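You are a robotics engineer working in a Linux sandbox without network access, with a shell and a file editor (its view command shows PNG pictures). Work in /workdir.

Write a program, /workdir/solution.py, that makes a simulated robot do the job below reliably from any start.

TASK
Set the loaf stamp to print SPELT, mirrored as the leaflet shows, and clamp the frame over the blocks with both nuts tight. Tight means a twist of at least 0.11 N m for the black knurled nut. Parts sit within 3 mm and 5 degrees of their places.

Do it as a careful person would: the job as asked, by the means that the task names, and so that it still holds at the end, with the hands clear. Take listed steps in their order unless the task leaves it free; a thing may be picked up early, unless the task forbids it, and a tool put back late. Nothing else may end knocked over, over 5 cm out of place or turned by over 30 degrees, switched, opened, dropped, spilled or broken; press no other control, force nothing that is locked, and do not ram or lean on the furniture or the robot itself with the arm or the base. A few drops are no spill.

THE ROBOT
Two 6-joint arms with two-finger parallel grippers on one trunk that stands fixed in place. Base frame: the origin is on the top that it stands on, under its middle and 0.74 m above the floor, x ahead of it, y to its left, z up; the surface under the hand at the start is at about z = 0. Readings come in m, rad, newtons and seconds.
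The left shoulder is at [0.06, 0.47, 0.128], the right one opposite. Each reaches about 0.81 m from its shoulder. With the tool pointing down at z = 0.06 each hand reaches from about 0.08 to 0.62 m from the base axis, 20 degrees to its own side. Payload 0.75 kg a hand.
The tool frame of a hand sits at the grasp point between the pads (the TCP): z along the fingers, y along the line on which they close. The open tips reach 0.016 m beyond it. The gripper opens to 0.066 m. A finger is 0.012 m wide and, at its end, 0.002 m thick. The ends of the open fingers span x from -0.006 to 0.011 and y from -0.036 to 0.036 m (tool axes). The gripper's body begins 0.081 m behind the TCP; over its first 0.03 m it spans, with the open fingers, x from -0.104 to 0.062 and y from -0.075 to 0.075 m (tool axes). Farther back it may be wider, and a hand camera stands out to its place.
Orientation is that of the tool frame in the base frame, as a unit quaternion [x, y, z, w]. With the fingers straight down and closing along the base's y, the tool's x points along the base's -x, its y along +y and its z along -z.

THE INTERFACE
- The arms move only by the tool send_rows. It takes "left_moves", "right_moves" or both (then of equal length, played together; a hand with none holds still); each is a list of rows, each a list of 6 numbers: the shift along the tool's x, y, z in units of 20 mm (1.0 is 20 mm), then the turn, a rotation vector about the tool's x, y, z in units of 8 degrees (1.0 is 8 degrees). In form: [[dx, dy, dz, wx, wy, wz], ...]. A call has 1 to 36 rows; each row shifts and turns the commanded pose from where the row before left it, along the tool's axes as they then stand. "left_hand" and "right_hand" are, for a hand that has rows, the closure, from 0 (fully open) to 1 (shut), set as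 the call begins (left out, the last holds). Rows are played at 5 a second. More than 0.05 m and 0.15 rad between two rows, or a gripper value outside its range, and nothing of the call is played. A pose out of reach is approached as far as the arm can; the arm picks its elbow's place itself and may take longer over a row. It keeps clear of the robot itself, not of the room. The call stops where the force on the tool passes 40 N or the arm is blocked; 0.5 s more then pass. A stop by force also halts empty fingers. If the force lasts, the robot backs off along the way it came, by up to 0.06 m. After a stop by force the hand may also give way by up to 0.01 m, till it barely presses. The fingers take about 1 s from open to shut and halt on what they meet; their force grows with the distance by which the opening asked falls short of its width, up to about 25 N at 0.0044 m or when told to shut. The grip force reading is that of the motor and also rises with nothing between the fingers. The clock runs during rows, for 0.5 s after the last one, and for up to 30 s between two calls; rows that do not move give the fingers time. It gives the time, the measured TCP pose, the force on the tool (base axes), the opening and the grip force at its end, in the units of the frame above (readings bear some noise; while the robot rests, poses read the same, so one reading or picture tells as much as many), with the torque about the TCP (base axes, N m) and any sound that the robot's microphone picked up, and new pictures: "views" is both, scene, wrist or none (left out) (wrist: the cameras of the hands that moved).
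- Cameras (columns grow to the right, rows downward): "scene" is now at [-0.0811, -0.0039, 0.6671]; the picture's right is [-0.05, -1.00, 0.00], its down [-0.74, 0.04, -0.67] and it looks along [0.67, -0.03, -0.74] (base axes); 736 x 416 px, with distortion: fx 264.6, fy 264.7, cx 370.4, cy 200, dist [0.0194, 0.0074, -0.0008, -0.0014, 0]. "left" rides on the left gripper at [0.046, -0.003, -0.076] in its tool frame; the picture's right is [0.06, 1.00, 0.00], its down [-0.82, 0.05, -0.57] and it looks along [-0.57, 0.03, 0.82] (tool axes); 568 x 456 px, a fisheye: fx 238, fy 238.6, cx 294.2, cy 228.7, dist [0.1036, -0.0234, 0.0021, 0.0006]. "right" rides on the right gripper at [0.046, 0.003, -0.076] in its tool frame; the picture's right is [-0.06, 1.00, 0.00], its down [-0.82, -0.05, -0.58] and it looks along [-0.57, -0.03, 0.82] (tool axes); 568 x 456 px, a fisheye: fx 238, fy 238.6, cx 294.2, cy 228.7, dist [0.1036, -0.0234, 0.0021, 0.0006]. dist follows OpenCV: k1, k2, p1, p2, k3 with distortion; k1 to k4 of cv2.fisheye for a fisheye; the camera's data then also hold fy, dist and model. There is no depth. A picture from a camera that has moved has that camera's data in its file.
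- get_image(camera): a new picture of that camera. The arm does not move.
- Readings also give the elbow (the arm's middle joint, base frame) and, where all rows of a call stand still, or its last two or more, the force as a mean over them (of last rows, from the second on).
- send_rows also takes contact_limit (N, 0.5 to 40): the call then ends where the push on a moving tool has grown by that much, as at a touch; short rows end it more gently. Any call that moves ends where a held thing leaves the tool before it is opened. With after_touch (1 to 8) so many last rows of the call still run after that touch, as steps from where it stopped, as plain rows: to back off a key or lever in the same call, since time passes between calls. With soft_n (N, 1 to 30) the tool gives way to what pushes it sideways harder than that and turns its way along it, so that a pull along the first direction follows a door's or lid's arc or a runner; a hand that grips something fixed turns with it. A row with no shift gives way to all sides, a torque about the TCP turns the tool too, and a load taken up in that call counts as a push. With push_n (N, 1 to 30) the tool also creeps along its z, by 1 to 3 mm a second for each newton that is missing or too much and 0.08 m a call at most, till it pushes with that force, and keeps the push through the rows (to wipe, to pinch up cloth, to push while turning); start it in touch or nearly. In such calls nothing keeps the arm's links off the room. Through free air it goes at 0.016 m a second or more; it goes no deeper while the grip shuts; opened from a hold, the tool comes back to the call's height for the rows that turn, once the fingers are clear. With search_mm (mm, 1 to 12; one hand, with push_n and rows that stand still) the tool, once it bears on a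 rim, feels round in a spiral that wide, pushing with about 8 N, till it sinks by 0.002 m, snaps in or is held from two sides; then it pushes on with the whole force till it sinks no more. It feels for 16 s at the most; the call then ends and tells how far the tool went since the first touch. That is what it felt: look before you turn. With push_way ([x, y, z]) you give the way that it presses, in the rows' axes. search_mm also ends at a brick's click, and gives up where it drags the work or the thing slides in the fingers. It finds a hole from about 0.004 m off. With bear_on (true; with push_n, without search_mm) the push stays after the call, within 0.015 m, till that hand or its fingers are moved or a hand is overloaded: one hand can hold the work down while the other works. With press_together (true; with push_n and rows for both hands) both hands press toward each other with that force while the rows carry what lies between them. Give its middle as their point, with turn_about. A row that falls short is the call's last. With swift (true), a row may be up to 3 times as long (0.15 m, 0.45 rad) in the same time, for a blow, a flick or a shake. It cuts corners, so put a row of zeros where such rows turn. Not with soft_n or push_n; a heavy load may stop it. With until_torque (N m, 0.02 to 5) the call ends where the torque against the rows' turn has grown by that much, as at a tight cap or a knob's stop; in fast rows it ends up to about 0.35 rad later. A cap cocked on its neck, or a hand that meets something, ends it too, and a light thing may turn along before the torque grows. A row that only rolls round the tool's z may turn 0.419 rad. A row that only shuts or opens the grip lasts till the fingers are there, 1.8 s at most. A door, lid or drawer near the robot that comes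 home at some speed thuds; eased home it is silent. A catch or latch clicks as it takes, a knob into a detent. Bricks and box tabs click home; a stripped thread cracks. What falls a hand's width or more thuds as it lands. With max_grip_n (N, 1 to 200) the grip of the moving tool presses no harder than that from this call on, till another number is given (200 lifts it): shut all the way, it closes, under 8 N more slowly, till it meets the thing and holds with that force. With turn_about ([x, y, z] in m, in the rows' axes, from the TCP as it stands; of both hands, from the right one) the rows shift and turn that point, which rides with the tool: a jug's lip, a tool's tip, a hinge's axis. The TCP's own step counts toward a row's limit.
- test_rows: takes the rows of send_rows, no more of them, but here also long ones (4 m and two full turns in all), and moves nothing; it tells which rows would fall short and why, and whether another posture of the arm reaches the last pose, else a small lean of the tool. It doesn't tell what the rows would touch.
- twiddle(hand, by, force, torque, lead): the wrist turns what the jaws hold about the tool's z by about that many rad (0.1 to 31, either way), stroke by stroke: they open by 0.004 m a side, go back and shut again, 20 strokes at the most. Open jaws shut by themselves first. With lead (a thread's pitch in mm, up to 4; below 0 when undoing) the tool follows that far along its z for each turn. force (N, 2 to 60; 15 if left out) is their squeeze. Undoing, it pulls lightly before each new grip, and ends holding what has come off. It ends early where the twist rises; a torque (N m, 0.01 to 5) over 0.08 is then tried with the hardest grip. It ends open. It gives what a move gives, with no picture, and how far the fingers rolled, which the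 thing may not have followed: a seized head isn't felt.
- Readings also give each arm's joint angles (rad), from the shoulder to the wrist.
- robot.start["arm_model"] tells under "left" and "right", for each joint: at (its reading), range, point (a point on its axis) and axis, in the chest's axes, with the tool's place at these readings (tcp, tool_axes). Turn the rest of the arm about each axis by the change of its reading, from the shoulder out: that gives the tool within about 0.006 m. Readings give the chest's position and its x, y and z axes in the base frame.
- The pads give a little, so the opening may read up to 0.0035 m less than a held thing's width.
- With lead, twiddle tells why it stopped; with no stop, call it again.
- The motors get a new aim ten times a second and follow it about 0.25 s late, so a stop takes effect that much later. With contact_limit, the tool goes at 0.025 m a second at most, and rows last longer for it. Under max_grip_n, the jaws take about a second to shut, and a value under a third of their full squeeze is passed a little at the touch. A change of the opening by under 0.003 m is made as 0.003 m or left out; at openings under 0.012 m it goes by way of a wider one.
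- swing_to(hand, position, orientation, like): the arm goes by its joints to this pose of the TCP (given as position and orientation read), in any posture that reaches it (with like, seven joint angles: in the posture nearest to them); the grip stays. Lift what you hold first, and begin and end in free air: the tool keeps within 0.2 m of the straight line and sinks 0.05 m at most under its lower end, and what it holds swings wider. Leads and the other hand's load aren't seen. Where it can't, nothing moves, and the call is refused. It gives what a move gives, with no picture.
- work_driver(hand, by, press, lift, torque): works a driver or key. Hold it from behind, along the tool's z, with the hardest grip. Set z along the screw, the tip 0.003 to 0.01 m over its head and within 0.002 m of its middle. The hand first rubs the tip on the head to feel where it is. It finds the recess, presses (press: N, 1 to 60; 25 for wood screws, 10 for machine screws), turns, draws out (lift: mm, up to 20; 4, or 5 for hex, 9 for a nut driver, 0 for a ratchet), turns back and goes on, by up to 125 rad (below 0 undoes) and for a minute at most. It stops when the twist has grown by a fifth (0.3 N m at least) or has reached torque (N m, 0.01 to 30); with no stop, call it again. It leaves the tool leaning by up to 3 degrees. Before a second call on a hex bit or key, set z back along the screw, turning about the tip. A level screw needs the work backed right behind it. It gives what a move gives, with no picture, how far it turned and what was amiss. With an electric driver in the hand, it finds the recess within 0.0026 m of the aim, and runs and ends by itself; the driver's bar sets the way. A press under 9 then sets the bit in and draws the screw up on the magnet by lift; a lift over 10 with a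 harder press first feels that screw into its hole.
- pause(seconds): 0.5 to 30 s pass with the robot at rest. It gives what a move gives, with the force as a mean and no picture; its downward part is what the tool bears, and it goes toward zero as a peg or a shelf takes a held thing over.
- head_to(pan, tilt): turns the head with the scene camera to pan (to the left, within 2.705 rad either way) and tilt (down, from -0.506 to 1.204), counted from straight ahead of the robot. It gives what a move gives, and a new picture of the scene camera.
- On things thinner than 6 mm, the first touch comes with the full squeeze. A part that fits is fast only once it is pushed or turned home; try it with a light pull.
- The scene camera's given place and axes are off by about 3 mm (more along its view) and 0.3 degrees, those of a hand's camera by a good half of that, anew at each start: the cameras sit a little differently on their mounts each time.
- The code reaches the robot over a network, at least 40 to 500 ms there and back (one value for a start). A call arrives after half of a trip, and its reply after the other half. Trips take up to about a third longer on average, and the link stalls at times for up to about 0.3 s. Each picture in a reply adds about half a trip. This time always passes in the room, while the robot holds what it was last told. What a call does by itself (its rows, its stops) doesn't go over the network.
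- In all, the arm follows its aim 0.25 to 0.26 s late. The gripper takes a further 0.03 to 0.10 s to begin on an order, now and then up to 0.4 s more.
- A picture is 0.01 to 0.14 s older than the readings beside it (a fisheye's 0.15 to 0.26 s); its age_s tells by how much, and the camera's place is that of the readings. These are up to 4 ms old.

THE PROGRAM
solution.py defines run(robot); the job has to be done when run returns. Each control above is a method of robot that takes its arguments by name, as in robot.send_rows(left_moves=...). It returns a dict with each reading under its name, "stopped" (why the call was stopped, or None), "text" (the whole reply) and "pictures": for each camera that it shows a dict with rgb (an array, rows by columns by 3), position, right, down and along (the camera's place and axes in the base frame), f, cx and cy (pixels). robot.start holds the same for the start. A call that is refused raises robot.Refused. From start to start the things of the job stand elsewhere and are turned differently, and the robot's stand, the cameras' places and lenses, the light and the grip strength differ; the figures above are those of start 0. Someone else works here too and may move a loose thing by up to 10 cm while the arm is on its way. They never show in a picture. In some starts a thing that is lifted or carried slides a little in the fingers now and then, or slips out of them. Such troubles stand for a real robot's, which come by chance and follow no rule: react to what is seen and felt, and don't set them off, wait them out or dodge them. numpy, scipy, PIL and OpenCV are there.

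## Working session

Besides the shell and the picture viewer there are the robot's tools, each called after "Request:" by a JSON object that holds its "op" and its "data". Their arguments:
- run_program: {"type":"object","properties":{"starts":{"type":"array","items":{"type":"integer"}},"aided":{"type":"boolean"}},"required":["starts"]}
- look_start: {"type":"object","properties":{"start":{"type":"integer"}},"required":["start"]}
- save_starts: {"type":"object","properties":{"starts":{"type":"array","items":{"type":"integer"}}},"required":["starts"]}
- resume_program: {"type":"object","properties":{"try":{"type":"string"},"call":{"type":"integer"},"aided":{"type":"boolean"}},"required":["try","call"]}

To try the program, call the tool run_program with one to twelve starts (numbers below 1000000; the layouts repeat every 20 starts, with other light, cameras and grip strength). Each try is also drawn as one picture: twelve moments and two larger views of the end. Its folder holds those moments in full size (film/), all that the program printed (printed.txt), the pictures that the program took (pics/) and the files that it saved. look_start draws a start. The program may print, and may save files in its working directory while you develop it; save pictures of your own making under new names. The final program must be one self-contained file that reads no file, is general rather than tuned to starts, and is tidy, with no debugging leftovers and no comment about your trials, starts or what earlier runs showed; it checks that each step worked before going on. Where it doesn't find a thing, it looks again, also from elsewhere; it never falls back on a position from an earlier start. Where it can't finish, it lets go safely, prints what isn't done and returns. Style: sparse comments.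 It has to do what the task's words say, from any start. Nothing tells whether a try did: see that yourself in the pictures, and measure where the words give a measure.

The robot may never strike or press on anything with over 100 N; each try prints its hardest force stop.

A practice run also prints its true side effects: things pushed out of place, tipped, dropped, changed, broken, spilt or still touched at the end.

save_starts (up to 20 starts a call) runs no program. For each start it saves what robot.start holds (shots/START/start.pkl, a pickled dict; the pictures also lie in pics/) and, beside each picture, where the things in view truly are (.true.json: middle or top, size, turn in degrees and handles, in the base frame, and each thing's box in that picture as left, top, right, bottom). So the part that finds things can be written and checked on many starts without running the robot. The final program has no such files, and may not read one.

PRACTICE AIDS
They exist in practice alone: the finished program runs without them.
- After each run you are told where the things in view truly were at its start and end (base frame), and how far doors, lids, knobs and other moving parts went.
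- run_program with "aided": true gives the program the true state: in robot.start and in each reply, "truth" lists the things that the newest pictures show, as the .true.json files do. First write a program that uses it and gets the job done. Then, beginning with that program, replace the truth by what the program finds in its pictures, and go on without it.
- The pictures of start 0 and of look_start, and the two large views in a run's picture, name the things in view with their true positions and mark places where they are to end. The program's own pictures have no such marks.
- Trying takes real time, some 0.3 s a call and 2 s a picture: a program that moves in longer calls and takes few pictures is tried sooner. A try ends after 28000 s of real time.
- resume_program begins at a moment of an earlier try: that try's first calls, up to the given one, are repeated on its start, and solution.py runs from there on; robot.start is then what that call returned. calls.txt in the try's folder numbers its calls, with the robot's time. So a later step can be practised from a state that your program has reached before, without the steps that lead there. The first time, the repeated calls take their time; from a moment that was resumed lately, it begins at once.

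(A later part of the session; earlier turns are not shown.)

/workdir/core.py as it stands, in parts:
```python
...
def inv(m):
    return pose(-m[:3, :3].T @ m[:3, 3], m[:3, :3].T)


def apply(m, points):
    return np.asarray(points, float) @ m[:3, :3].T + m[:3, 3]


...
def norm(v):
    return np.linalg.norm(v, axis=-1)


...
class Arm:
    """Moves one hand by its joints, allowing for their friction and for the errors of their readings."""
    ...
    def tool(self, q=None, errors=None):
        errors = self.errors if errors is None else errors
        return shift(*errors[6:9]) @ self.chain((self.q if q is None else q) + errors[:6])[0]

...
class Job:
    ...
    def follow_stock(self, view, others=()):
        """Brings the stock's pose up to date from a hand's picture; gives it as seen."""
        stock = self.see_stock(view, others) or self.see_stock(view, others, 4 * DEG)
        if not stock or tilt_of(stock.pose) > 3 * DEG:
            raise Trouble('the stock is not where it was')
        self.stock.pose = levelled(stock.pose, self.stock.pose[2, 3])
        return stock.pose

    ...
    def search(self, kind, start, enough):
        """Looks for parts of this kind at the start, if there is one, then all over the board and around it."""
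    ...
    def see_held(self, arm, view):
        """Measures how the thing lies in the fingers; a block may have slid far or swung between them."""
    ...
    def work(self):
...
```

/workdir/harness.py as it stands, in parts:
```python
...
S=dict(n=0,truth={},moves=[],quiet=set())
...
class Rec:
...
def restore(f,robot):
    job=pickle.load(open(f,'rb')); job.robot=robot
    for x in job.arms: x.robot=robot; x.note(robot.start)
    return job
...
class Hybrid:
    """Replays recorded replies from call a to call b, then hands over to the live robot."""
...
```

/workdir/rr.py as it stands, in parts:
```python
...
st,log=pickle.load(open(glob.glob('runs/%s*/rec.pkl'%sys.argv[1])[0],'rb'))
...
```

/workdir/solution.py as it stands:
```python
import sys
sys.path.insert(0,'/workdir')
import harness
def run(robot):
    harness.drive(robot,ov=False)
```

View /workdir/runs/050_start139/film.png

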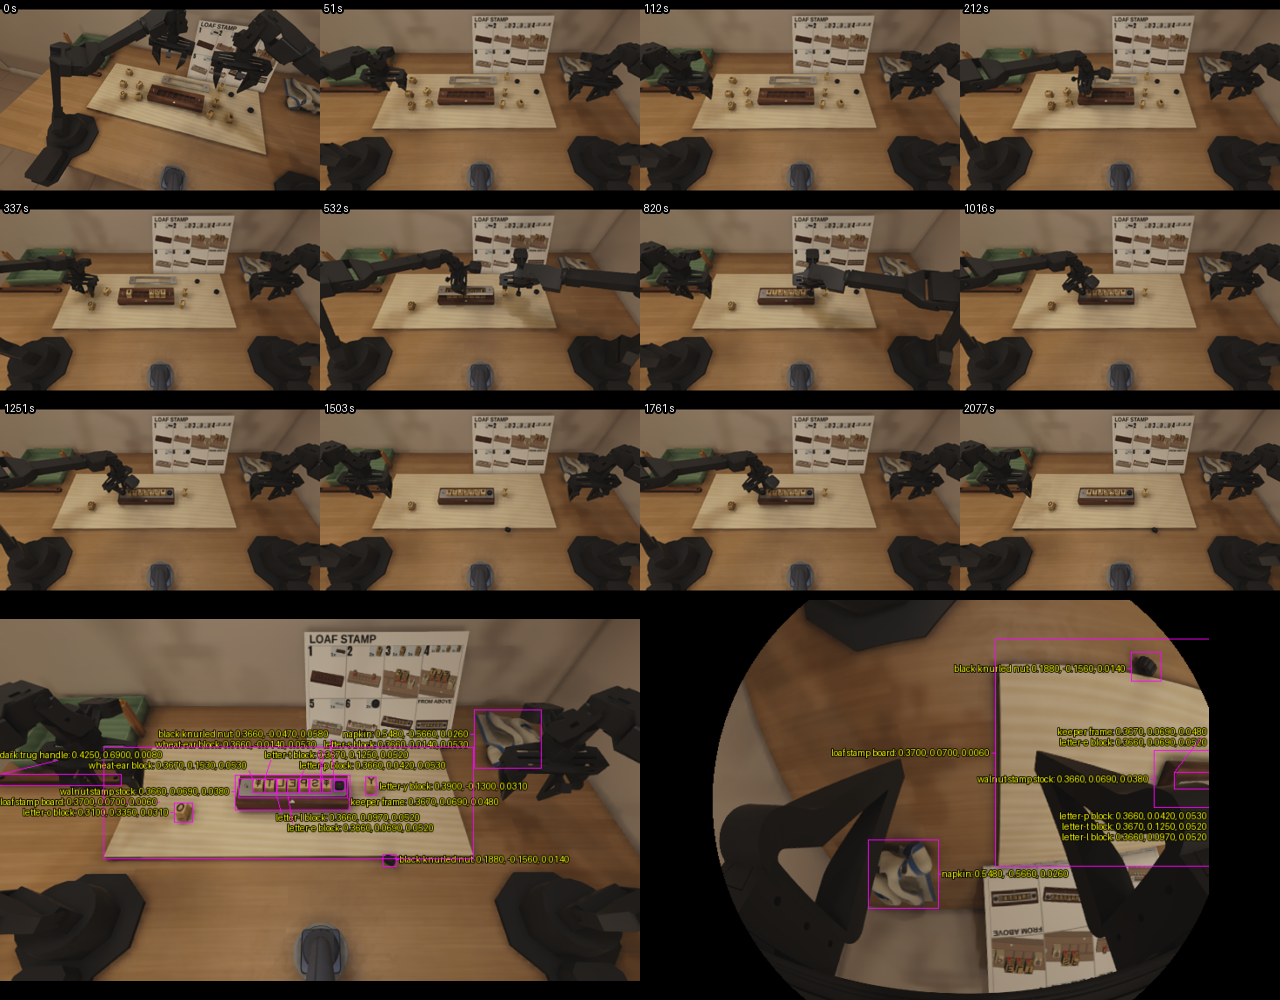

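```bash
cd /workdir && cat harness.py; cat show.sh; cat rr.py; cat res.sh
```

```text
import sys, pickle, time, traceback, os, copy
import numpy as np, cv2
import core as c
np.set_printoptions(precision=1,suppress=True,linewidth=200)
S=dict(n=0,truth={},moves=[],quiet=set())
def inject(robot,name,kw):
    job=S.get('job')
    if not job or name!='send_rows' or not S.get('faults'): return
    for arm in job.arms:
        rows=kw.get(arm.hand+'_moves')
        if not rows or not arm.held or arm.hand+'_hand' in kw or np.abs(np.array(rows)[:,:3]).sum()<1: continue
        for f in S['faults']:
            if f['what']=='drop' and f['name'] in (arm.held.glyph,arm.held.kind) and not f.get('done'):
                f['calls']-=1
                if f['calls']>0: continue
                f['done']=True; k=int(f['at']*max(len(rows)-5,0))+1; h=arm.hand
                robot.send_rows(**{h+'_moves':rows[:k]})
                robot.send_rows(**{h+'_moves':(rows[k:k+2]+[[0]*6]*2)[:3],h+'_hand':max(0,1-(arm.width+.008)/.066)})
                r=robot.send_rows(**{h+'_moves':[[0]*6]*5,h+'_hand':1.0},views='wrist'); r['stopped']='injected drop'
                P('INJECT drop',f['name'],'row',k,'of',len(rows),r[h+'_position'],[(t['centre'],t['yaw'],t['tilt']) for t in r.get('truth',[]) if {'block':'letter-'+str(arm.held.glyph).lower() if arm.held.glyph!='ear' else 'ear'}.get(arm.held.kind,arm.held.kind) in t['name']])
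                return r
class Rec:
    def __init__(s,robot):
        s._r=robot; s.start=robot.start; s.Refused=robot.Refused; s.log=[]; s._truth(robot.start)
    def _truth(s,r):
        if r.get('truth'):
            for nm in {t['name'] for t in r['truth']}: S['truth'][nm]=[t for t in r['truth'] if t['name']==nm]
    def __getattr__(s,name):
        def call(**kw):
            S['n']+=1
            if S['n']>S.get('limit',1100): raise RuntimeError('call limit')
            try: r=inject(s._r,name,kw) or getattr(s._r,name)(**kw)
            except s.Refused as e:
                s.log.append((name,kw,('refused',str(e)))); raise
            s.log.append((name,kw,r)); s._truth(r); S['t']=r.get('t'); return r
        return call
class Replay:
    class Refused(Exception): pass
    def __init__(s,f): s.start,s.log=pickle.load(open(f,'rb')); s.i=0
    def __getattr__(s,name):
        def call(**kw):
            if s.i>=len(s.log): raise SystemExit('end of log')
            n,k,r=s.log[s.i]; s.i+=1
            if n!=name: raise SystemExit('diverged at %d: %s vs %s'%(s.i,n,name))
            if isinstance(r,tuple): raise s.Refused(r[1])
            return r
        return call
OUT=[]
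def P(*a):
    line='[%d] '%S['n']+' '.join(str(x) for x in a); OUT.append(line)
def vs_truth(t,job=None):
    key={'block':'block','nut':'nut','frame':'frame','stock':'stock'}[t.kind]
    T=[x for nm,l in S['truth'].items() if key in nm for x in l]
    if not T: return ''
    m=c.apply(t.pose,c.EZ*{'block':.0187,'nut':.0065,'frame':.004,'stock':.026-c.STOCK_HEIGHT}[t.kind])
    x=min(T,key=lambda x:np.linalg.norm(x['centre']-m))
    return '%s d%s yaw %.1f tilt %.1f/%s'%(x['name'][:10],(m-x['centre'])*1e3,(c.yaw_of(t.pose)/c.DEG-x['yaw']+90)%180-90,c.tilt_of(t.pose)/c.DEG,x['tilt'])
def tw(m): t=c.twist(m); return '%s%s'%(t[:3]*1e3,t[3:]/c.DEG)
def overlay(view,things,name):
    k=2; im=cv2.resize((255*(view.picture['rgb']/255.)**.7).astype(np.uint8),None,fx=k,fy=k,interpolation=cv2.INTER_CUBIC)[...,::-1].copy()
    for t,oth in things:
        f=view.find_edges(t,2,oth)
        if not len(f): continue
        uv=view.project(c.apply(t.pose,f[:,:3])); e=((f[:,3:5]-uv)*f[:,5:7]).sum(1)
        for p,ee,w in zip((uv+.5)*k-.5,e,f[:,8]): cv2.circle(im,(int(p[0]*16),int(p[1]*16)),20,(0,255,0) if abs(ee)<.9 and w>.3 else (0,0,255),-1,cv2.LINE_AA,4)
    os.makedirs('ov',exist_ok=True); cv2.imwrite('ov/%03d_%s.jpg'%(S['n'],name),cv2.rotate(im,cv2.ROTATE_180))
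def oth(job,t): return job.occluders(t)
def dbg(what,*a):
    if what=='move':
        arm,q,way,free=a; S['moves'].append((S['n'],arm.hand,q,arm.q,way,free,arm.bias.copy(),arm.drag.copy(),(arm.tool()[:3,3]-arm.tool(q)[:3,3])*1e3,arm.held.kind if arm.held else None))
    elif what=='learn':
        arm,m=a; P('learn',arm.hand,arm.errors*1e3,'max misfit %.1f'%abs(m).max())
    elif what=='stock':
        job,view,st,share,n=a; P('  stock %.2f %d'%(share,n),tw(c.inv(job.stock.pose)@st.pose),vs_truth(st))
        if S.get('ov') or share<.6: overlay(view,[(st,oth(job,st))],'stock')
    elif what=='stray':
        views,t,score,share,ink=a
        if share>.6: P('    hyp votes %.2f share %.2f ink %.2f'%(score,share,ink),vs_truth(t))
    elif what=='examined':
        job,kind,point,views,t=a; P('  EXAMINED',kind,(point*1e3).round(),len(views),(t.glyph,vs_truth(t)) if t else None)
        os.makedirs('ex',exist_ok=True); pickle.dump((kind,point,[(v.picture,v.camera,v.tool,job.arm_at(point).width) for v in views],job.board,job.things(job.board),copy.deepcopy(S['truth'])),open('ex/%03d.pkl'%S['n'],'wb'))
    elif what=='side':
        job,view,start,t,st=a; P('  SIDE',c.shows_end(view,t),tw(c.inv(start.pose)@t.pose),vs_truth(t),vs_truth(st)); overlay(view,[(t,[]),(st,oth(job,st)+[t])],'side')
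    elif what=='nutdown':
        job,view,t,share,nut=a; P('  NUTDOWN %.2f'%share,tw(c.inv(nut.pose)@t.pose),vs_truth(t))
    elif what=='see':
        job,view,t,share,good=a; P('  see',t.kind,t.glyph,'%.2f'%share,'like %.2f'%c.likeness(view,t) if t.glyph else '',good,vs_truth(t))
        if S.get('ov') or not good: overlay(view,[(t,oth(job,t))],'see')
    elif what=='grip':
        job,arm,t,tool=a
        for f in S.get('faults',[]):
            if f.get('done')=='armed': f['done']=True; job.stock.pose=job.stock.pose@f['by']; P('INJECT stock',tw(f['by']))
        P('  grip w %.1f'%(arm.width*1e3),'miss',arm.miss(tool)*1e3)
    elif what=='plan':
        job,t,arm,g,place,final=a; S['job']=job
        for f in S.get('faults',[]):
            if f['what']=='stock' and f['name'] in (t.glyph,t.kind) and final and not f.get('done'): f['done']='armed'
        P('PLAN',t.kind,t.glyph,'at',(t.pose[:3,3]*1e3).round(),arm.hand,'turn',g.turn,'lean',g.lean,'cost %.1f'%g.cost,'to',(place[:3,3]*1e3).round(),'final' if final else 'RELAY')
    elif what=='held':
        job,view,h,t,share=a; P('  held %.2f'%share,'like %.2f'%c.likeness(view,t) if t.glyph else '',tw(c.inv(h.pose)@t.pose),vs_truth(t))
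        if S.get('ov') or share<.6: overlay(view,[(t,oth(job,t))],'held')
    elif what=='hover':
        job,arm,tool=a; P('  hover',tw(c.inv(tool@arm.held.pose)@arm.tool()@arm.held.pose),'F',arm.reply[arm.hand+'_contact_force'])
    elif what=='seated':
        job,k,seen,place=a; P('  SEATED',k,tw(c.inv(place)@seen.pose) if seen else None)
    elif what=='stroke':
        job,arm,tool=a; r=arm.reply; P('  stroke',tw(c.inv(tool)@arm.tool()),'w %.1f'%(arm.width*1e3),'T',arm.torque(),(r['stopped'] or '')[:90])
    elif what=='survey':
        for t in a[0].loose: P('found',t.kind,t.glyph,'%.2f'%getattr(t,'score',0),vs_truth(t))
    elif what=='checkpoint':
        job,name=a; r=job.robot; job.robot=None
        for x in job.arms: x.robot=None
        os.makedirs('ck',exist_ok=True); pickle.dump(job,open('ck/%s.pkl'%name,'wb')); job.robot=r
        for x in job.arms: x.robot=r
        P('checkpoint',name); S.setdefault('marks',[]).append((name,S['n']))
    else: P(what,*a)
c.dbg=dbg
c.print=lambda *a:(P('PRINT',*a),print(*a))
def restore(f,robot):
    job=pickle.load(open(f,'rb')); job.robot=robot
    for x in job.arms: x.robot=robot; x.note(robot.start)
    return job
def drive(robot,fn=None,ov=False):
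    if isinstance(robot,Replay): S['faults']=[]
    rec=Rec(robot); t0=time.process_time(); S['ov']=ov
    try: (fn or c.run)(rec)
    except Exception: P(traceback.format_exc()); print(traceback.format_exc()[-400:])
    finally:
        open('log.txt','w').write('\n'.join(OUT)+'\n'); pickle.dump(S['moves'],open('moves.pkl','wb'))
        if not isinstance(robot,Replay): pickle.dump((robot.start,rec.log),open('rec.pkl','wb'))
        print('calls',S['n'],'t',S.get('t'),'cpu %.0f'%(time.process_time()-t0),' '.join('%s:%d'%m for m in S.get('marks',[])))
class Hybrid:
    """Replays recorded replies from call a to call b, then hands over to the live robot."""
    def __init__(s,robot,run,a,b):
        st,log=pickle.load(open('/workdir/runs/%s/rec.pkl'%run,'rb')); s.robot=robot; s.Refused=robot.Refused
        s.start=log[a-1][2] if a else st; s.log=log[a:b]; S['n']=a
    def __getattr__(s,name):
        def call(**kw):
            if not s.log: return getattr(s.robot,name)(**kw)
            n,k,r=s.log.pop(0); assert n==name
            if isinstance(r,tuple): raise s.Refused(r[1])
            return r
        return call
def onward(robot,run,ck,a,b,steps=99):
    def go(rec):
        job=restore('/workdir/runs/%s/ck/%s.pkl'%(run,ck),rec); left=c.Job.steps_left; n=len(left(job))
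        c.Job.steps_left=lambda j: left(j) if len(left(j))>n-steps else []
        job.work()
    drive(Hybrid(robot,run,a,b),go)
if __name__=='__main__':
    r=Replay(os.path.abspath(sys.argv[1])+'/rec.pkl'); os.makedirs('/workdir/replay',exist_ok=True); os.chdir('/workdir/replay'); drive(r,ov=len(sys.argv)>2)
#!/bin/sh
# show.sh run from to
awk -F'[][]' -v a=$2 -v b=$3 '$2>=a && $2<=b' /workdir/runs/$1*/log.txt | cut -c1-${4:-170}
import pickle,sys,glob
import numpy as np
st,log=pickle.load(open(glob.glob('runs/%s*/rec.pkl'%sys.argv[1])[0],'rb'))
a,b=int(sys.argv[2]),int(sys.argv[3]); full=len(sys.argv)>4
for i in range(a-1,min(b,len(log))):
    n,kw,r=log[i]
    kk={k:(('%d rows'%len(v),np.round(np.sum(v,0),2).tolist()) if k.endswith('moves') else v) for k,v in kw.items() if k not in('like','orientation','position')}
    if isinstance(r,tuple): print(i+1,n,kk,r); continue
    h='left' if 'left' in str(kw) else 'right'
    print(i+1,n,kk,'|',r[h+'_position'],'F',r[h+'_contact_force'],'T',r[h+'_ft_torque'],'w',r[h+'_width'],'g',r[h+'_finger_force'],'q6',r[h+'_joint angles'][-1],(r['stopped'] or '')[:60])
    if full: print('   ',r['text'][:int(sys.argv[4])].replace('\n',' / '))
#!/bin/sh
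# res.sh RUN CK CKCALL RESUMECALL [steps]: solution.py that goes on from a recorded moment
cd /workdir; ./build.sh; printf "import sys\nsys.path.insert(0,'/workdir')\nimport harness\ndef run(robot):\n    harness.onward(robot,'$1','$2',$3,$4,${5:-99})\n" > solution.py
```

```bash
cd /workdir && cat > nuthov.py <<'E'
import glob,re,sys,numpy as np
rows=[]
for d in sorted(glob.glob('runs/*/log.txt')):
    if d[5:8]<sys.argv[1]: continue
    L=open(d).read().split('\n'); nut=False
    for i,l in enumerate(L):
        if 'PLAN' in l: nut=' nut ' in l
        if nut and 'hover' in l and 'hover' in L[i-1]:
            v=[float(x) for x in re.findall(r'-?\d+\.?\d*',l)]
            nxt=[x for x in L[i+1:i+6] if 'SEATED' in x or 'hover' in x or 'held' in x]
            s=nxt[0] if nxt else ''
            rows.append((v[3],v[1],v[2],v[-1],d[5:-8],int(v[0]),re.sub(r'\s+',' ',s)[6:70]))
rows.sort()
print(len(rows))
z=np.array([r[0] for r in rows]); print(np.histogram(z,np.arange(-2,15,1)))
for r in rows:
    if r[0]>6.3 or r[0]<2.5: print(r)
E
python3 nuthov.py 037; python3 rr.py 050_start139 276 283
```

```text
153
(array([ 0,  1,  0,  0,  0,  4, 31, 85, 11,  3,  4, 12,  1,  1,  0,  0]), array([-2, -1,  0,  1,  2,  3,  4,  5,  6,  7,  8,  9, 10, 11, 12, 13, 14]))
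(-0.9, 0.0, 0.1, -3.8, '050_start139', 534, "SEATED ('nut', -1) [ 0.1 0.1 -0.4][-0. 0. 0.]")
(6.5, -0.2, 0.3, -7.2, '041_start71', 224, "SEATED ('nut', 1) None")
(6.6, 0.0, 0.2, 2.1, '038_start52', 314, "SEATED ('nut', -1) None")
(6.8, 0.5, 0.3, 8.0, '050_start140', 207, "SEATED ('nut', 1) [-0.1 -0.1 6. ][ 0. -0. 0.]")
(7.2, 0.3, -0.4, 3.2, '037_start51', 309, "SEATED ('nut', -1) None")
(7.5, -0.3, 0.2, 4.2, '048_start112', 284, "SEATED ('nut', -1) None")
(7.8, 0.7, -1.2, 3.4, '047_start105', 293, "SEATED ('nut', -1) None")
(8.5, 0.4, -1.5, 9.6, '050_start139', 280, "SEATED ('nut', -1) None")
(8.6, 0.3, -0.7, 8.8, '038_start58', 287, "SEATED ('nut', -1) [-0.3 -0.1 5.2][-0. -0. -0.]")
(8.8, 0.2, -0.9, 2.3, '048_start121', 294, "SEATED ('nut', -1) None")
(8.9, 0.4, -1.2, 9.8, '050_start140', 312, "SEATED ('nut', -1) None")
(9.0, 0.5, 1.3, 5.0, '037_start49', 167, "SEATED ('nut', 1) [-0.4 -0.1 5.4][ 0. -0. 0.]")
(9.2, -0.1, -0.2, 8.6, '037_start55', 298, 'held 0.56 [ 0.3 -0.3 -4. ][-0. -0.4 0. ] black knur d[-0.8 2.5 -')
(9.4, 0.8, -0.8, 8.6, '048_start112', 187, 'held 0.67 [ 0.1 0.1 -0.3][ 0. -0.1 -0. ] black knur d[ 1.8 3.5 -')
(9.5, 0.9, -1.3, 12.8, '047_start105', 288, 'held 0.67 [-0.1 -0.3 -0.2][ 0.1 -0.2 0. ] black knur d[-5.1 2.6 ')
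(9.6, 0.5, -0.1, 6.8, '041_start59', 304, 'held 0.61 [-0. 0.1 0.1][-0. -0.2 0. ] black knur d[-0.9 2.4 -0.9')
(9.7, 0.4, -0.8, 9.3, '041_start68', 157, 'held 0.74 [ 0. -0.1 -0.2][-0. 0.2 0. ] black knur d[ 2.8 4.5 -0.')
(9.7, 0.4, -0.5, 8.2, '041_start59', 310, 'held 0.52 [ 0.1 -0.1 -0.2][ 0. -0.3 0. ] black knur d[-1.4 2.3 -')
(9.7, 0.6, -0.8, 4.4, '038_start56', 158, 'held 0.73 [0. 0.5 0.4][ 0.1 -0. -0. ] black knur d[ 0.1 -3.1 -1.')
(9.7, 0.7, 0.7, 2.3, '041_start60', 249, 'held 0.83 [ 0.1 0.1 -0.2][-0.1 0.1 -0. ] black knur d[ 2.9 0.2 -')
(9.7, 1.3, -0.9, 6.9, '050_start136', 291, 'held 0.68 [-0.2 0.1 -0. ][ 0. -0.2 0. ] black knur d[10.5 1. -0.')
(9.8, 0.0, 0.7, 10.8, '047_start100', 187, 'held 0.79 [ 0. 0.1 -0.3][-0.1 -0. 0. ] black knur d[-1.7 -3.5 -2')
(9.9, 0.5, 0.8, 3.0, '050_start140', 200, 'held 0.82 [-0. -0.3 0.5][-0.1 -0. -0. ] black knur d[5.4 4.4 0.1')
(10.0, 1.6, 0.5, 12.4, '038_start50', 338, 'held 0.65 [ 0.2 -0.2 0.4][0.3 0.1 0. ] black knur d[ 3.3 -1.2 -0')
(11.2, 0.4, -0.6, 7.6, '050_start141', 274, 'held 0.80 [ 0. -0.3 -1.1][-0. 0.1 0. ] black knur d[ 2.6 3.6 -0.')
276 send_rows {'left_moves': ('21 rows', [9.2, 5.79, -5.09, -0.28, -0.0, 0.01]), 'views': 'wrist'} | [0.3627, 0.1759, 0.1183] F [3.4, -4.1, 1.3] T [0.09, 0.18, -0.01] w 0.0259 g 24.2 q6 -0.805 
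277 send_rows {'left_moves': ('7 rows', [0.07, 0.06, 1.41, -0.01, -0.0, -0.03]), 'views': 'wrist'} | [0.3615, 0.1764, 0.0895] F [-1.7, 1.3, -1.1] T [-0.06, -0.09, -0.01] w 0.0259 g 23.5 q6 -0.812 
278 send_rows {'left_moves': ('5 rows', [0.01, 0.01, 0.06, -0.0, 0.0, -0.01])} | [0.3632, 0.1762, 0.0874] F [-0.6, 1.4, -2.0] T [-0.11, -0.14, 0.01] w 0.0259 g 23.4 q6 -0.803 
279 send_rows {'left_moves': ('5 rows', [0.01, -0.01, -0.0, 0.0, 0.0, 0.01])} | [0.3623, 0.1761, 0.0876] F [-0.2, -0.2, -0.3] T [0.05, 0.09, -0.04] w 0.0259 g 24.1 q6 -0.812 
280 send_rows {'left_moves': ('7 rows', [0.05, 0.01, 0.6, -0.01, 0.01, -0.02])} | [0.3628, 0.175, 0.0813] F [1.9, -2.2, 9.6] T [0.31, 0.25, -0.02] w 0.0257 g 23.2 q6 -0.805 
281 send_rows {'left_moves': ('6 rows', [0.0, 0.0, 0.0, 0.0, 0.0, 4.38])} | [0.3603, 0.175, 0.0809] F [-2.9, 2.2, 11.9] T [0.31, 0.28, 0.14] w 0.0257 g 24.1 q6 -1.403 
282 send_rows {'left_moves': ('6 rows', [0.0, 0.0, 0.0, 0.0, 0.0, -4.38]), 'left_hand': 0.5151515151515151} | [0.3631, 0.1751, 0.0806] F [-3.6, 3.4, -0.8] T [-0.12, -0.13, -0.02] w 0.0317 g 0.1 q6 -0.812 
283 send_rows {'left_moves': ('6 rows', [0.02, -0.04, -2.02, 0.01, 0.02, 0.04]), 'views': 'wrist', 'left_hand': 0.0} | [0.3628, 0.1808, 0.1168] F [-0.6, 2.2, -1.4] T [0.04, -0.02, -0.05] w 0.0658 g 0.0 q6 -0.81 
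```

```bash
cd /workdir && for p in "041_start71 224" "038_start52 314" "037_start51 309" "048_start112 284" "047_start105 293" "048_start121 294" "050_start140 312" "038_start58 287" "037_start49 167"; do set -- $p; echo == $1; ./show.sh $1 $(($2-1)) $(($2+7)) 150 | grep -v "  stock 0\.\|stroke"; done
```

```text
== 041_start71
[223]   hover [ 0.3  0.7 16. ][ 0.2 -0.1 -0.1] F [1.0, 0.9, -0.3]
[224]   hover [-0.2  0.3  6.5][ 0.4 -0.1  0.2] F [-6.8, -8.5, -7.2]
[227]   see nut None 0.49  False black knur d[ 2.9 -0.4  0.6] yaw 46.3 tilt 0.3/0
[227]   SEATED ('nut', 1) None
[228]   see nut None 0.80  True black knur d[ 3.1 -0.9 -0.7] yaw 45.9 tilt 0.6/0
[228]   SEATED ('nut', 1) [ 0.2 -0.   5.8][-0.  0. -0.]
== 038_start52
[313]   hover [-0.  -0.4 15.9][-0.1  0.  -0.1] F [-6.7, -8.8, -3.9]
[314]   hover [0.  0.2 6.6][ 0.1  0.1 -0.1] F [-0.5, 0.4, 2.1]
[317]   see nut None 0.49  False black knur d[ 2.8 -2.1  0.9] yaw -54.2 tilt 0.2/0
[317]   SEATED ('nut', -1) None
[318]   see nut None 0.77  True black knur d[ 3.6 -0.6 -0.5] yaw -54.1 tilt 0.5/0
[318]   SEATED ('nut', -1) [0.3 0.2 5.7][-0.  0. -0.]
== 037_start51
[308]   hover [-0.   0.5 14.3][ 0.  -0.1 -0.1] F [-0.2, -0.3, -0.3]
[309]   hover [ 0.3 -0.4  7.2][-0.3 -0.1  0.1] F [-1.1, 0.6, 3.2]
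[312]   see nut None 0.40  False black knur d[ 1.7  0.1 -1.7] yaw -64.9 tilt 0.6/0
[312]   SEATED ('nut', -1) None
[313]   see nut None 0.75  True black knur d[ 2.3  1.8 -1. ] yaw -64.3 tilt 0.1/0
[313]   SEATED ('nut', -1) [ 0.3 -0.   5.3][ 0.  0. -0.]
== 048_start112
[283]   hover [ 0.3  0.2 16.1][-0.  -0.1 -0.1] F [3.3, 2.3, -0.6]
[284]   hover [-0.3  0.2  7.5][ 0.3 -0.2 -0. ] F [3.1, 4.3, 4.2]
[287]   see nut None 0.50  False black knur d[3.3 3.8 1.2] yaw -53.9 tilt 0.1/0
[287]   SEATED ('nut', -1) None
[288]   see nut None 0.78  True black knur d[ 3.   4.5 -0.5] yaw -53.9 tilt 0.3/0
[288]   SEATED ('nut', -1) [0.3 0.  5.6][-0.  0. -0.]
== 047_start105
[292]   hover [-0.   0.5 14.9][0.  0.2 0. ] F [1.2, -0.5, -0.9]
[293]   hover [ 0.7 -1.2  7.8][-0.3 -0.4  0. ] F [0.6, -1.2, 3.4]
[296]   see nut None 0.41  False black knur d[-5.   4.2 -0.6] yaw 50.5 tilt 0.4/0
[296]   SEATED ('nut', -1) None
[297]   see nut None 0.82  True black knur d[-4.5  3.1 -1.4] yaw 50.6 tilt 0.3/0
[297]   SEATED ('nut', -1) [ 0.2 -0.1  5.8][ 0.  0. -0.]
== 048_start121
[293]   hover [ 0.1  0.4 14.5][-0.  -0.1 -0. ] F [-2.8, 2.6, -3.0]
[294]   hover [ 0.2 -0.9  8.8][-0.4 -0.4  0.2] F [-4.1, 1.5, 2.3]
[297]   see nut None 0.43  False black knur d[-0.7 -2.3 -2.1] yaw -52.3 tilt 0.5/0
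[297]   SEATED ('nut', -1) None
[298]   see nut None 0.80  True black knur d[-0.2 -2.7 -1.1] yaw -52.0 tilt 0.2/0
[298]   SEATED ('nut', -1) [0.3 0.1 5.3][-0.  0. -0.]
== 050_start140
[311]   hover [ 0.5 -0.3 15.1][-0.1 -0.2 -0.1] F [-0.3, 0.4, -0.9]
[312]   hover [ 0.4 -1.2  8.9][-0.5 -0.3  0.2] F [-1.5, 1.6, 9.8]
[315]   see nut None 0.36  False black knur d[ 4.   5.3 -1.6] yaw -13.1 tilt 0.2/0
[315]   SEATED ('nut', -1) None
[316]   see nut None 0.75  True black knur d[ 3.8  5.8 -0.9] yaw -12.9 tilt 0.3/0
[316]   SEATED ('nut', -1) [0.4 0.1 5.7][-0.  0. -0.]
== 038_start58
[286]   hover [ 0.5  0.1 13.3][ 0.1 -0.1 -0.1] F [-2.2, 3.2, -3.3]
[287]   hover [ 0.3 -0.7  8.6][-0.3 -0.2 -0. ] F [4.8, -8.0, 8.8]
[290]   stock 1.00 154 [-0.  0. -2.][ 0.4 -0.5  0. ] walnut sta d[ 0.4  1.6 -2. ] yaw -0.1 tilt 0.6/0
[290]   see nut None 0.52  True black knur d[ 1.1  1.3 -4.3] yaw 15.9 tilt 0.6/0
[290]   SEATED ('nut', -1) [-0.3 -0.1  5.2][-0. -0. -0.]
== 037_start49
[166]   hover [ 0.4  0.2 15.7][ 0.1 -0.  -0.1] F [-0.5, -1.3, -1.0]
[167]   hover [0.5 1.3 9. ][ 0.5 -0.3  0.1] F [-0.7, -0.4, 5.0]
[170]   see nut None 0.52  True black knur d[ 2.4 -6.3 -0.9] yaw 89.3 tilt 0.7/0
[170]   SEATED ('nut', 1) [-0.4 -0.1  5.4][ 0. -0.  0.]
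```

```bash
cd /workdir && nproc && cat > nutvis.py <<'E'
import sys,re,copy,pickle,os,numpy as np
import harness as H, core as c
run=sys.argv[1]
L=open('runs/%s/log.txt'%run).read()
a=int(re.search(r'\[(\d+)\] checkpoint 2',L).group(1))
class Stop(Exception): pass
class Dead:
    class Refused(Exception): pass
    def __getattr__(s,n): raise SystemExit
res=[]
old=c.Arm.move
def move(arm,*g,**k):
    v=old(arm,*g,**k)
    if k.get('picture') and k.get('speed')==0.01 and arm.held and arm.held.kind=='nut':
        job=H.S['job']; keep=(arm.held,job.stock.pose)
        T=H.S['truth']; st=T['walnut stamp stock'][0]; nut=min(T['black knurled nut'],key=lambda t:np.linalg.norm(t['centre']-arm.tool()[:3,3]))
        true=(nut['centre'][2]-0.0065-0.052)*1e3
        pred=(c.inv(job.stock.pose)@arm.tool()@arm.held.pose)[:3,3]*1e3
        try:
            seen=job.see_held(arm,v); s=job.follow_stock(v,[seen]); d=(c.inv(s)@seen.pose)[:3,3]*1e3
            print(run,H.S['n'],'true %.1f read %.1f vis %.1f'%(true,pred[2]-8,d[2]-8),'xy read',pred[:2],'vis',d[:2])
        except c.Trouble as t: print(run,H.S['n'],t)
        arm.held,job.stock.pose=keep
    return v
c.Arm.move=move
os.makedirs('/tmp/w'+run,exist_ok=True); os.chdir('/tmp/w'+run)
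rec=H.Rec(H.Hybrid(Dead(),run,a,10**6)); job=H.restore('/workdir/runs/%s/ck/2.pkl'%run,rec); c.print=lambda *a:None
try: job.work()
except AssertionError: print('diverged')
E
ls runs | grep "^04[78]\|^050" | OMP_NUM_THREADS=1 xargs -P 6 -n1 python3 nutvis.py 2>&1 | sort | cut -c1-130 | head -90
```

```text
2
047_start100 182 true 16.5 read 14.0 vis 16.0 xy read [115.7  -0.6] vis [115.4   0.1]
047_start100 190 true 17.5 read 14.7 vis 16.9 xy read [115.4   0.8] vis [116.    0.6]
047_start100 296 true 17.5 read 16.8 vis 16.2 xy read [-116.5   -0.9] vis [-115.8   -1.3]
047_start101 178 true 17.5 read 16.5 vis 17.5 xy read [115.2   0.3] vis [115.5  -0. ]
047_start101 290 true 17.5 read 16.6 vis 17.6 xy read [-114.8    0.7] vis [-115.     0.5]
047_start102 146 the nut in the hand is not made out
047_start102 256 true 17.5 read 16.5 vis 15.6 xy read [-116.1    0. ] vis [-115.    -0.3]
047_start103 163 true 16.5 read 16.2 vis 16.3 xy read [115.7  -0.7] vis [116.1  -0.2]
047_start103 264 the nut in the hand is not made out
047_start104 163 true 15.5 read 14.2 vis 16.0 xy read [116.1   0.2] vis [115.7   0. ]
047_start104 264 the nut in the hand is not made out
047_start105 178 true 17.5 read 17.3 vis 17.0 xy read [116.3   0.5] vis [116.3   0.2]
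047_start105 286 the nut in the hand is not made out
047_start105 291 true 17.5 read 16.6 vis 15.5 xy read [-115.4    0.6] vis [-115.2    0.5]
047_start106 158 true 17.5 read 15.8 vis 17.1 xy read [116.6  -0. ] vis [116.5  -0.4]
047_start106 274 true 17.5 read 16.9 vis 16.3 xy read [-116.9   -0.7] vis [-115.4   -1. ]
047_start107 158 true 16.5 read 15.7 vis 15.3 xy read [116.2  -0.3] vis [116.2  -1.1]
047_start107 258 true 15.5 read 14.7 vis 14.8 xy read [-116.1   -0.6] vis [-115.5   -0.5]
047_start108 158 true 14.5 read 13.3 vis 14.0 xy read [115.7   1.5] vis [116.9   1.5]
047_start108 271 the nut in the hand is not made out
047_start109 187 true 19.5 read 18.2 vis 18.4 xy read [114.8   1.1] vis [114.1   1.5]
047_start109 293 the nut in the hand is not made out
047_start110 185 true 16.5 read 15.4 vis 16.3 xy read [116.9  -0.5] vis [116.8  -0.6]
047_start110 292 true 15.5 read 15.3 vis 14.9 xy read [-116.1    0.3] vis [-115.2    0.6]
047_start111 219 true 15.5 read 15.3 vis 16.8 xy read [116.3   1.2] vis [117.1   1.2]
047_start111 334 true 16.5 read 16.3 vis 16.5 xy read [-115.8    1. ] vis [-115.6    1.5]
048_start112 185 true 16.5 read 16.4 vis 14.7 xy read [117.    0.3] vis [115.6   0.8]
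048_start112 190 true 16.5 read 15.1 vis 15.0 xy read [115.7   0.7] vis [115.3   1. ]
048_start112 283 true 14.5 read 13.3 vis 15.9 xy read [-115.8   -0.2] vis [-116.4   -0.3]
048_start113 158 true 17.5 read 16.0 vis 17.0 xy read [116.7  -0.4] vis [116.8  -0.6]
048_start113 259 the nut in the hand is not made out
048_start114 184 true 16.5 read 16.3 vis 16.3 xy read [116.3   0.8] vis [116.   1.]
048_start114 294 true 15.5 read 13.6 vis 12.5 xy read [-116.5    0.8] vis [-115.6    1.4]
048_start115 195 true 17.5 read 15.7 vis 16.8 xy read [114.4  -0.1] vis [114.4  -0.9]
048_start115 302 the nut in the hand is not made out
048_start116 171 true 15.5 read 15.2 vis 14.1 xy read [116.9  -0.5] vis [117.7  -0.3]
048_start116 289 the nut in the hand is not made out
048_start117 159 true 15.5 read 14.6 vis 16.5 xy read [116.6  -0.2] vis [116.6  -0.3]
048_start117 262 true 17.5 read 14.6 vis 13.9 xy read [-116.     1.7] vis [-115.4    1.8]
048_start118 151 true 15.5 read 15.7 vis 15.1 xy read [115.4  -0.2] vis [114.8   0.2]
048_start118 256 true 17.5 read 15.2 vis 15.3 xy read [-115.9    0.7] vis [-116.3    1.2]
048_start119 156 true 16.5 read 15.0 vis 16.3 xy read [116.   -0.2] vis [115.9  -0.1]
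048_start119 258 the nut in the hand is not made out
048_start120 191 true 17.5 read 17.3 vis 17.4 xy read [116.7  -0.2] vis [116.5  -0.2]
048_start120 306 true 16.5 read 17.0 vis 16.0 xy read [-115.1    1. ] vis [-115.    1.]
048_start121 178 true 17.5 read 16.2 vis 17.0 xy read [115.9   0.7] vis [115.9   0.3]
048_start121 292 true 16.5 read 15.7 vis 16.0 xy read [-116.8    0. ] vis [-116.4    1.2]
048_start122 159 true 17.5 read 16.6 vis 16.9 xy read [115.1   0.6] vis [115.6   0.1]
048_start122 274 the nut in the hand is not made out
048_start123 161 true 17.5 read 16.4 vis 17.6 xy read [116.7  -0.2] vis [117.    0.1]
048_start123 286 true 19.5 read 17.6 vis 16.9 xy read [-117.1   -1. ] vis [-116.4   -0.8]
050_start126 188 true 17.5 read 15.5 vis 17.0 xy read [116.7  -0. ] vis [117.5   0.7]
050_start126 295 true 16.5 read 15.7 vis 16.3 xy read [-116.7   -0.2] vis [-116.6   -0.7]
050_start134 186 the nut in the hand is not made out
050_start134 292 true 14.5 read 13.5 vis 13.4 xy read [-114.2    2. ] vis [-115.2    1.8]
050_start136 170 true 18.5 read 17.1 vis 17.5 xy read [115.7  -0.1] vis [115.4  -0.8]
050_start136 288 the nut in the hand is not made out
050_start136 294 the nut in the hand is not made out
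050_start137 161 true 16.5 read 15.0 vis 15.9 xy read [116.3  -1.1] vis [115.7  -0.6]
050_start137 270 true 17.5 read 16.1 vis 15.4 xy read [-115.2   -0.4] vis [-114.6   -0.6]
050_start138 161 true 15.5 read 15.8 vis 14.9 xy read [115.8   0.4] vis [115.    0.8]
050_start138 264 true 15.5 read 14.4 vis 15.1 xy read [-116.1   -0.2] vis [-116.6   -0.4]
050_start139 164 true 17.5 read 16.1 vis 17.5 xy read [115.8  -0.5] vis [116.2  -0.7]
050_start139 277 true 17.5 read 16.6 vis 16.7 xy read [-116.3   -0.9] vis [-115.8   -0.7]
050_start139 293 the nut in the hand is not made out
050_start139 529 the nut in the hand is not made out
050_start140 197 true 16.5 read 15.9 vis 16.1 xy read [116.9  -0.5] vis [115.6  -0.1]
050_start140 203 true 16.5 read 15.9 vis 17.4 xy read [114.2  -0.3] vis [115.3  -0.8]
050_start140 309 true 18.5 read 17.9 vis 17.4 xy read [-114.9    0.3] vis [-114.7    0.5]
050_start141 165 true 16.5 read 14.9 vis 16.0 xy read [117.   -0.2] vis [116.6   0.3]
050_start141 270 true 15.5 read 16.6 vis 16.5 xy read [-115.     1.5] vis [-115.5    1.2]
050_start141 277 true 17.5 read 16.9 vis 17.5 xy read [-116.3    0.9] vis [-116.9    0.2]
050_start142 149 true 16.5 read 15.9 vis 16.2 xy read [115.9  -0. ] vis [115.7   0.2]
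050_start142 267 true 16.5 read 15.9 vis 14.7 xy read [-115.6    0.5] vis [-113.9    0.2]
050_start143 152 true 15.5 read 14.5 vis 16.6 xy read [117.5   0.8] vis [117.7   1.3]
050_start143 266 true 16.5 read 16.0 vis 15.3 xy read [-114.8    1. ] vis [-113.5    1. ]
```

```bash
cd /workdir && python3 rr.py 050_start139 444 451 | cut -c1-230; python3 rr.py 050_start139 472 485 | cut -c1-230; ls runs | grep "^036"; grep -v "  stock 0\.\|stroke\|hyp" runs/036*/log.txt | grep -A6 "lean 1[2-4]5\|lean -1[2-4]5" | cut -c1-190 | head -40
```

```text
444 send_rows {'left_moves': ('4 rows', [0.0, 0.0, 0.0, 0.0, 0.0, 0.0]), 'left_hand': 1.0} | [0.3727, 0.1973, 0.0734] F [1.7, -0.5, -0.1] T [0.07, -0.15, 0.09] w 0.0259 g 24.0 q6 1.487 
445 send_rows {'left_moves': ('33 rows', [16.56, -8.12, 6.92, 2.37, -6.17, 17.22])} | [0.2268, -0.1801, 0.0424] F [0.2, 1.3, -1.9] T [-0.12, 0.02, -0.17] w 0.0259 g 24.1 q6 1.494 
446 send_rows {'left_moves': ('8 rows', [0.56, 0.22, 0.48, -0.06, 0.02, -0.02])} | [0.2285, -0.18, 0.0326] F [0.6, -5.8, -1.0] T [0.1, -0.08, 0.12] w 0.0259 g 23.9 q6 1.538 
447 send_rows {'left_moves': ('4 rows', [0.0, 0.0, 0.0, 0.0, 0.0, 0.0]), 'left_hand': 0.4545454545454545} | [0.2297, -0.18, 0.0328] F [-0.7, -6.8, -0.5] T [0.08, -0.04, 0.14] w 0.0358 g 0.2 q6 1.55 
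448 send_rows {'left_moves': ('7 rows', [-1.5, -0.66, -1.6, 0.24, -0.09, -0.08])} | [0.2199, -0.1792, 0.0749] F [0.3, 5.6, -0.9] T [-0.03, 0.03, -0.14] w 0.0358 g 0.0 q6 1.459 
449 send_rows {'left_moves': ('36 rows', [0.57, 21.57, -8.73, -3.93, 5.62, -3.63]), 'left_hand': 0.0} | [0.2428, 0.2963, 0.1807] F [5.2, -5.5, 0.6] T [-0.12, -0.15, -0.01] w 0.0658 g 0.1 q6 0.803 
450 send_rows {'left_moves': ('7 rows', [-0.65, 3.48, -0.56, 0.36, 0.74, -0.34]), 'left_hand': 0.0} | [0.2524, 0.3707, 0.1919] F [-0.7, -0.1, -1.1] T [0.11, 0.14, 0.0] w 0.0658 g 0.1 q6 0.424 
451 send_rows {'right_moves': ('23 rows', [0.79, 8.62, 6.41, -1.87, 3.86, 5.38]), 'views': 'wrist', 'right_hand': 0.0} | [0.2562, -0.1973, 0.079] F [-1.4, 1.1, -1.6] T [-0.01, 0.03, -0.01] w 0.0658 g 0.0 q6 1.089 
472 send_rows {'right_moves': ('3 rows', [-0.18, -0.12, -0.35, 0.1, 0.08, -0.1]), 'views': 'wrist', 'right_hand': 0.0} | [0.1919, -0.128, 0.0671] F [-5.6, -4.5, -2.8] T [0.1, -0.19, -0.12] w 0.0658 g 0.1 q6 -2.251 
473 send_rows {'right_moves': ('7 rows', [1.75, 0.12, 0.99, -0.01, -0.06, 0.0]), 'right_hand': 0.4545454545454545} | [0.2053, -0.1339, 0.0299] F [-1.6, -1.2, 0.0] T [0.11, -0.08, -0.11] w 0.0358 g 0.1 q6 -2.335 
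474 send_rows {'right_moves': ('6 rows', [-0.11, -0.05, 1.21, -0.0, -0.03, -0.04])} | [0.1938, -0.1286, 0.019] F [3.7, -4.2, 10.5] T [0.26, -0.11, -0.15] w 0.035 g 0.0 q6 -2.361 
475 send_rows {'right_moves': ('5 rows', [-0.01, 0.01, -0.0, 0.0, 0.0, 0.0])} | [0.1935, -0.1285, 0.019] F [0.5, -6.0, 9.7] T [0.3, -0.21, -0.24] w 0.0355 g 0.0 q6 -2.363 
476 send_rows {'right_moves': ('5 rows', [0.01, 0.03, 0.07, -0.03, 0.0, 0.01])} | [0.1935, -0.1283, 0.019] F [2.8, -2.0, 11.3] T [0.22, -0.02, -0.14] w 0.0353 g 0.1 q6 -2.363 
477 send_rows {'right_moves': ('5 rows', [0.01, 0.04, 0.07, -0.03, 0.0, 0.01])} | [0.1935, -0.1283, 0.019] F [2.2, -6.7, 13.4] T [0.29, 0.03, -0.08] w 0.0353 g 0.0 q6 -2.363 
478 send_rows {'right_moves': ('5 rows', [0.01, 0.04, 0.07, -0.03, 0.0, 0.01])} | [0.1935, -0.1282, 0.019] F [1.0, -7.2, 15.6] T [0.39, -0.14, -0.26] w 0.0353 g 0.1 q6 -2.365 
479 send_rows {'right_moves': ('5 rows', [0.0, 0.04, 0.07, -0.03, -0.0, 0.01])} | [0.1935, -0.1281, 0.0191] F [2.6, -7.1, 15.2] T [0.36, -0.22, -0.2] w 0.0353 g 0.1 q6 -2.36 
480 send_rows {'right_moves': ('5 rows', [0.0, 0.04, 0.07, -0.03, -0.0, 0.01])} | [0.1936, -0.1281, 0.0191] F [2.7, -8.5, 19.4] T [0.44, -0.17, -0.28] w 0.035 g 0.0 q6 -2.356 
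481 send_rows {'right_moves': ('5 rows', [0.0, 0.05, 0.07, -0.03, -0.0, 0.01])} | [0.1933, -0.1276, 0.0191] F [5.4, -7.4, 20.2] T [0.4, -0.2, -0.29] w 0.0346 g 0.0 q6 -2.358 
482 send_rows {'right_moves': ('5 rows', [0.01, 0.05, 0.06, -0.03, -0.0, 0.01])} | [0.1931, -0.1276, 0.0191] F [2.5, -8.4, 19.6] T [0.46, -0.18, -0.29] w 0.035 g 0.0 q6 -2.358 
483 send_rows {'right_moves': ('5 rows', [0.01, 0.06, 0.06, -0.03, -0.01, 0.01])} | [0.1929, -0.1277, 0.019] F [4.3, -7.5, 21.8] T [0.43, -0.07, -0.24] w 0.035 g 0.0 q6 -2.358 
484 send_rows {'right_moves': ('5 rows', [0.01, 0.06, 0.06, -0.02, -0.01, 0.01])} | [0.1927, -0.1276, 0.019] F [0.4, -0.6, 1.6] T [0.01, -0.1, 0.02] w 0.0358 g 0.0 q6 -2.36 stopped in row 4 (right hand): the force on the tool pass
485 swing_to {'hand': 'right'} | [0.1925, -0.1273, 0.019] F [4.7, -2.7, 12.0] T [0.08, 0.13, 0.01] w 0.0355 g 0.0 q6 -2.358 
036_start30
[179] PLAN nut None at [365. 187.  65.] left turn 180 lean 145 cost 0.0 to [256. 183.  25.] RELAY
[181]   see nut None 1.00  True black knur d[ 4.5 -3.5 -0.5] yaw 11.5 tilt 179.7/180
[184]   grip w 25.6 miss [-0.7  1.2 -0.6]
[188] PLAN nut None at [256. 183.  25.] left turn 0 lean -45 cost 0.0 to [260.   7.  12.] RELAY
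[190]   see nut None 0.95  True black knur d[ 3.4 -5.2 -1.7] yaw -89.2 tilt 90.5/90
[194]   grip w 25.9 miss [ 0.9  0.7 -0.5]
[198] PLAN nut None at [260.   7.  12.] left turn 90 lean 0 cost 0.0 to [365. 187.  52.] final
```

```bash
cd /workdir && cat > solution.py <<'E'
import numpy as np
def nut(r): return [(t['centre'],t['yaw'],t['tilt']) for t in r.get('truth',[]) if 'nut' in t['name'] and t['centre'][0]<0.3]
def run(robot):
    Z=[[0]*6]
    r=robot.get_image(camera='left'); print('held',nut(r),r['left_position'] if 'left_position' in r else '')
    r=robot.send_rows(left_moves=Z*4,left_hand=1-0.036/0.066,views='wrist'); print('open',nut(r),r['left_position'],r['left_contact_force'])
    for i in range(3):
        r=robot.send_rows(left_moves=Z*3,views='wrist'); print('wait',nut(r))
    from scipy.spatial.transform import Rotation as R
    up=R.from_quat(r['left_orientation']).inv().apply([0,0,0.004])/0.02
    for i in range(8):
        r=robot.send_rows(left_moves=[list(up)+[0,0,0]],views='wrist'); print('up',nut(r),r['left_position'])
E
```

```text
(no output)
```

Request:
{"op": "resume_program", "data": {"try": "runs/050_start139", "call": 446, "aided": true}}

```text
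start 139: the program ran to its end; ended at 1354 s after 13 calls; force stops 0; side effects: none; picture: runs/051_start139/film.png
truly, at the start (base frame, m): walnut stamp stock middle [0.365, 0.07, 0.038], turned -90.0 degrees; letter-p block middle [0.326, 0.257, 0.031], turned -163.0 degrees; wheat-ear block middle [0.475, 0.372, 0.031], turned 166.0 degrees; letter-t block middle [0.397, 0.278, 0.03], turned -113.0 degrees; letter-l block middle [0.317, -0.108, 0.03], turned 65.0 degrees; wheat-ear block middle [0.321, -0.198, 0.031], turned 104.0 degrees; letter-s block middle [0.503, -0.151, 0.031], turned -94.0 degrees; letter-e block middle [0.38, 0.365, 0.03], turned -4.0 degrees; keeper frame middle [0.485, 0.04, 0.016], turned -90.0 degrees; black knurled nut middle [0.475, -0.207, 0.019], turned 166.0 degrees; black knurled nut middle [0.401, -0.299, 0.019], turned -66.0 degrees; loaf stamp board middle [0.37, 0.07, 0.006], turned -90.0 degrees; letter-y block middle [0.39, -0.13, 0.031], turned -94.0 degrees; letter-o block middle [0.31, 0.335, 0.031], turned -93.0 degrees; loaf stamp leaflet middle [0.645, -0.17, 0.133], turned -90.0 degrees
truly, at the end (base frame, m): walnut stamp stock middle [0.366, 0.069, 0.038], turned -90.0 degrees; letter-p block middle [0.366, 0.042, 0.053], turned -90.0 degrees; wheat-ear block middle [0.366, 0.153, 0.053], turned -90.0 degrees; letter-t block middle [0.366, 0.125, 0.052], turned -90.0 degrees; letter-l block middle [0.366, 0.097, 0.052], turned -90.0 degrees; wheat-ear block middle [0.366, -0.014, 0.053], turned -90.0 degrees; letter-s block middle [0.366, 0.014, 0.053], turned -90.0 degrees; letter-e block middle [0.366, 0.069, 0.052], turned -90.0 degrees; keeper frame middle [0.367, 0.069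, 0.048], turned -90.0 degrees; black knurled nut middle [0.366, -0.047, 0.058], turned 148.0 degrees; black knurled nut middle [0.242, -0.185, 0.025], turned -136.0 degrees; letter-y block middle [0.39, -0.13, 0.031], turned -94.0 degrees; loaf stamp board middle [0.37, 0.07, 0.006], turned -90.0 degrees; napkin middle [0.548, -0.566, 0.026], its own corners [[0.475, -0.494, 0.001], [0.531, -0.617, 0.001], [0.5, -0.658, 0.01], [0.69, -0.5, 0.003]], 23% lying open; loaf stamp leaflet middle [0.645, -0.17, 0.133], turned -90.0 degrees
held [([0.239, -0.188, 0.025], -136.0, 90)] 
open [([0.242, -0.185, 0.025], -136.0, 90)] [0.2298, -0.1801, 0.033] [0.5, -5.4, -0.5]
wait [([0.242, -0.185, 0.025], -136.0, 90)]
wait [([0.242, -0.185, 0.025], -136.0, 90)]
wait [([0.242, -0.185, 0.025], -136.0, 90)]
up [([0.242, -0.185, 0.025], -136.0, 90)] [0.2291, -0.1793, 0.0317]
up [([0.242, -0.185, 0.025], -136.0, 90)] [0.2291, -0.1785, 0.0311]
up [([0.242, -0.185, 0.025], -136.0, 90)] [0.2289, -0.1778, 0.0304]
up [([0.242, -0.185, 0.025], -136.0, 90)] [0.2293, -0.1764, 0.0298]
up [([0.242, -0.185, 0.025], -136.0, 90)] [0.2293, -0.1763, 0.0307]
up [([0.242, -0.185, 0.025], -136.0, 90)] [0.229, -0.1767, 0.0377]
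up [([0.242, -0.185, 0.025], -136.0, 90)] [0.2291, -0.176, 0.0394]
up [([0.242, -0.185, 0.025], -136.0, 90)] [0.2291, -0.1762, 0.0435]
```

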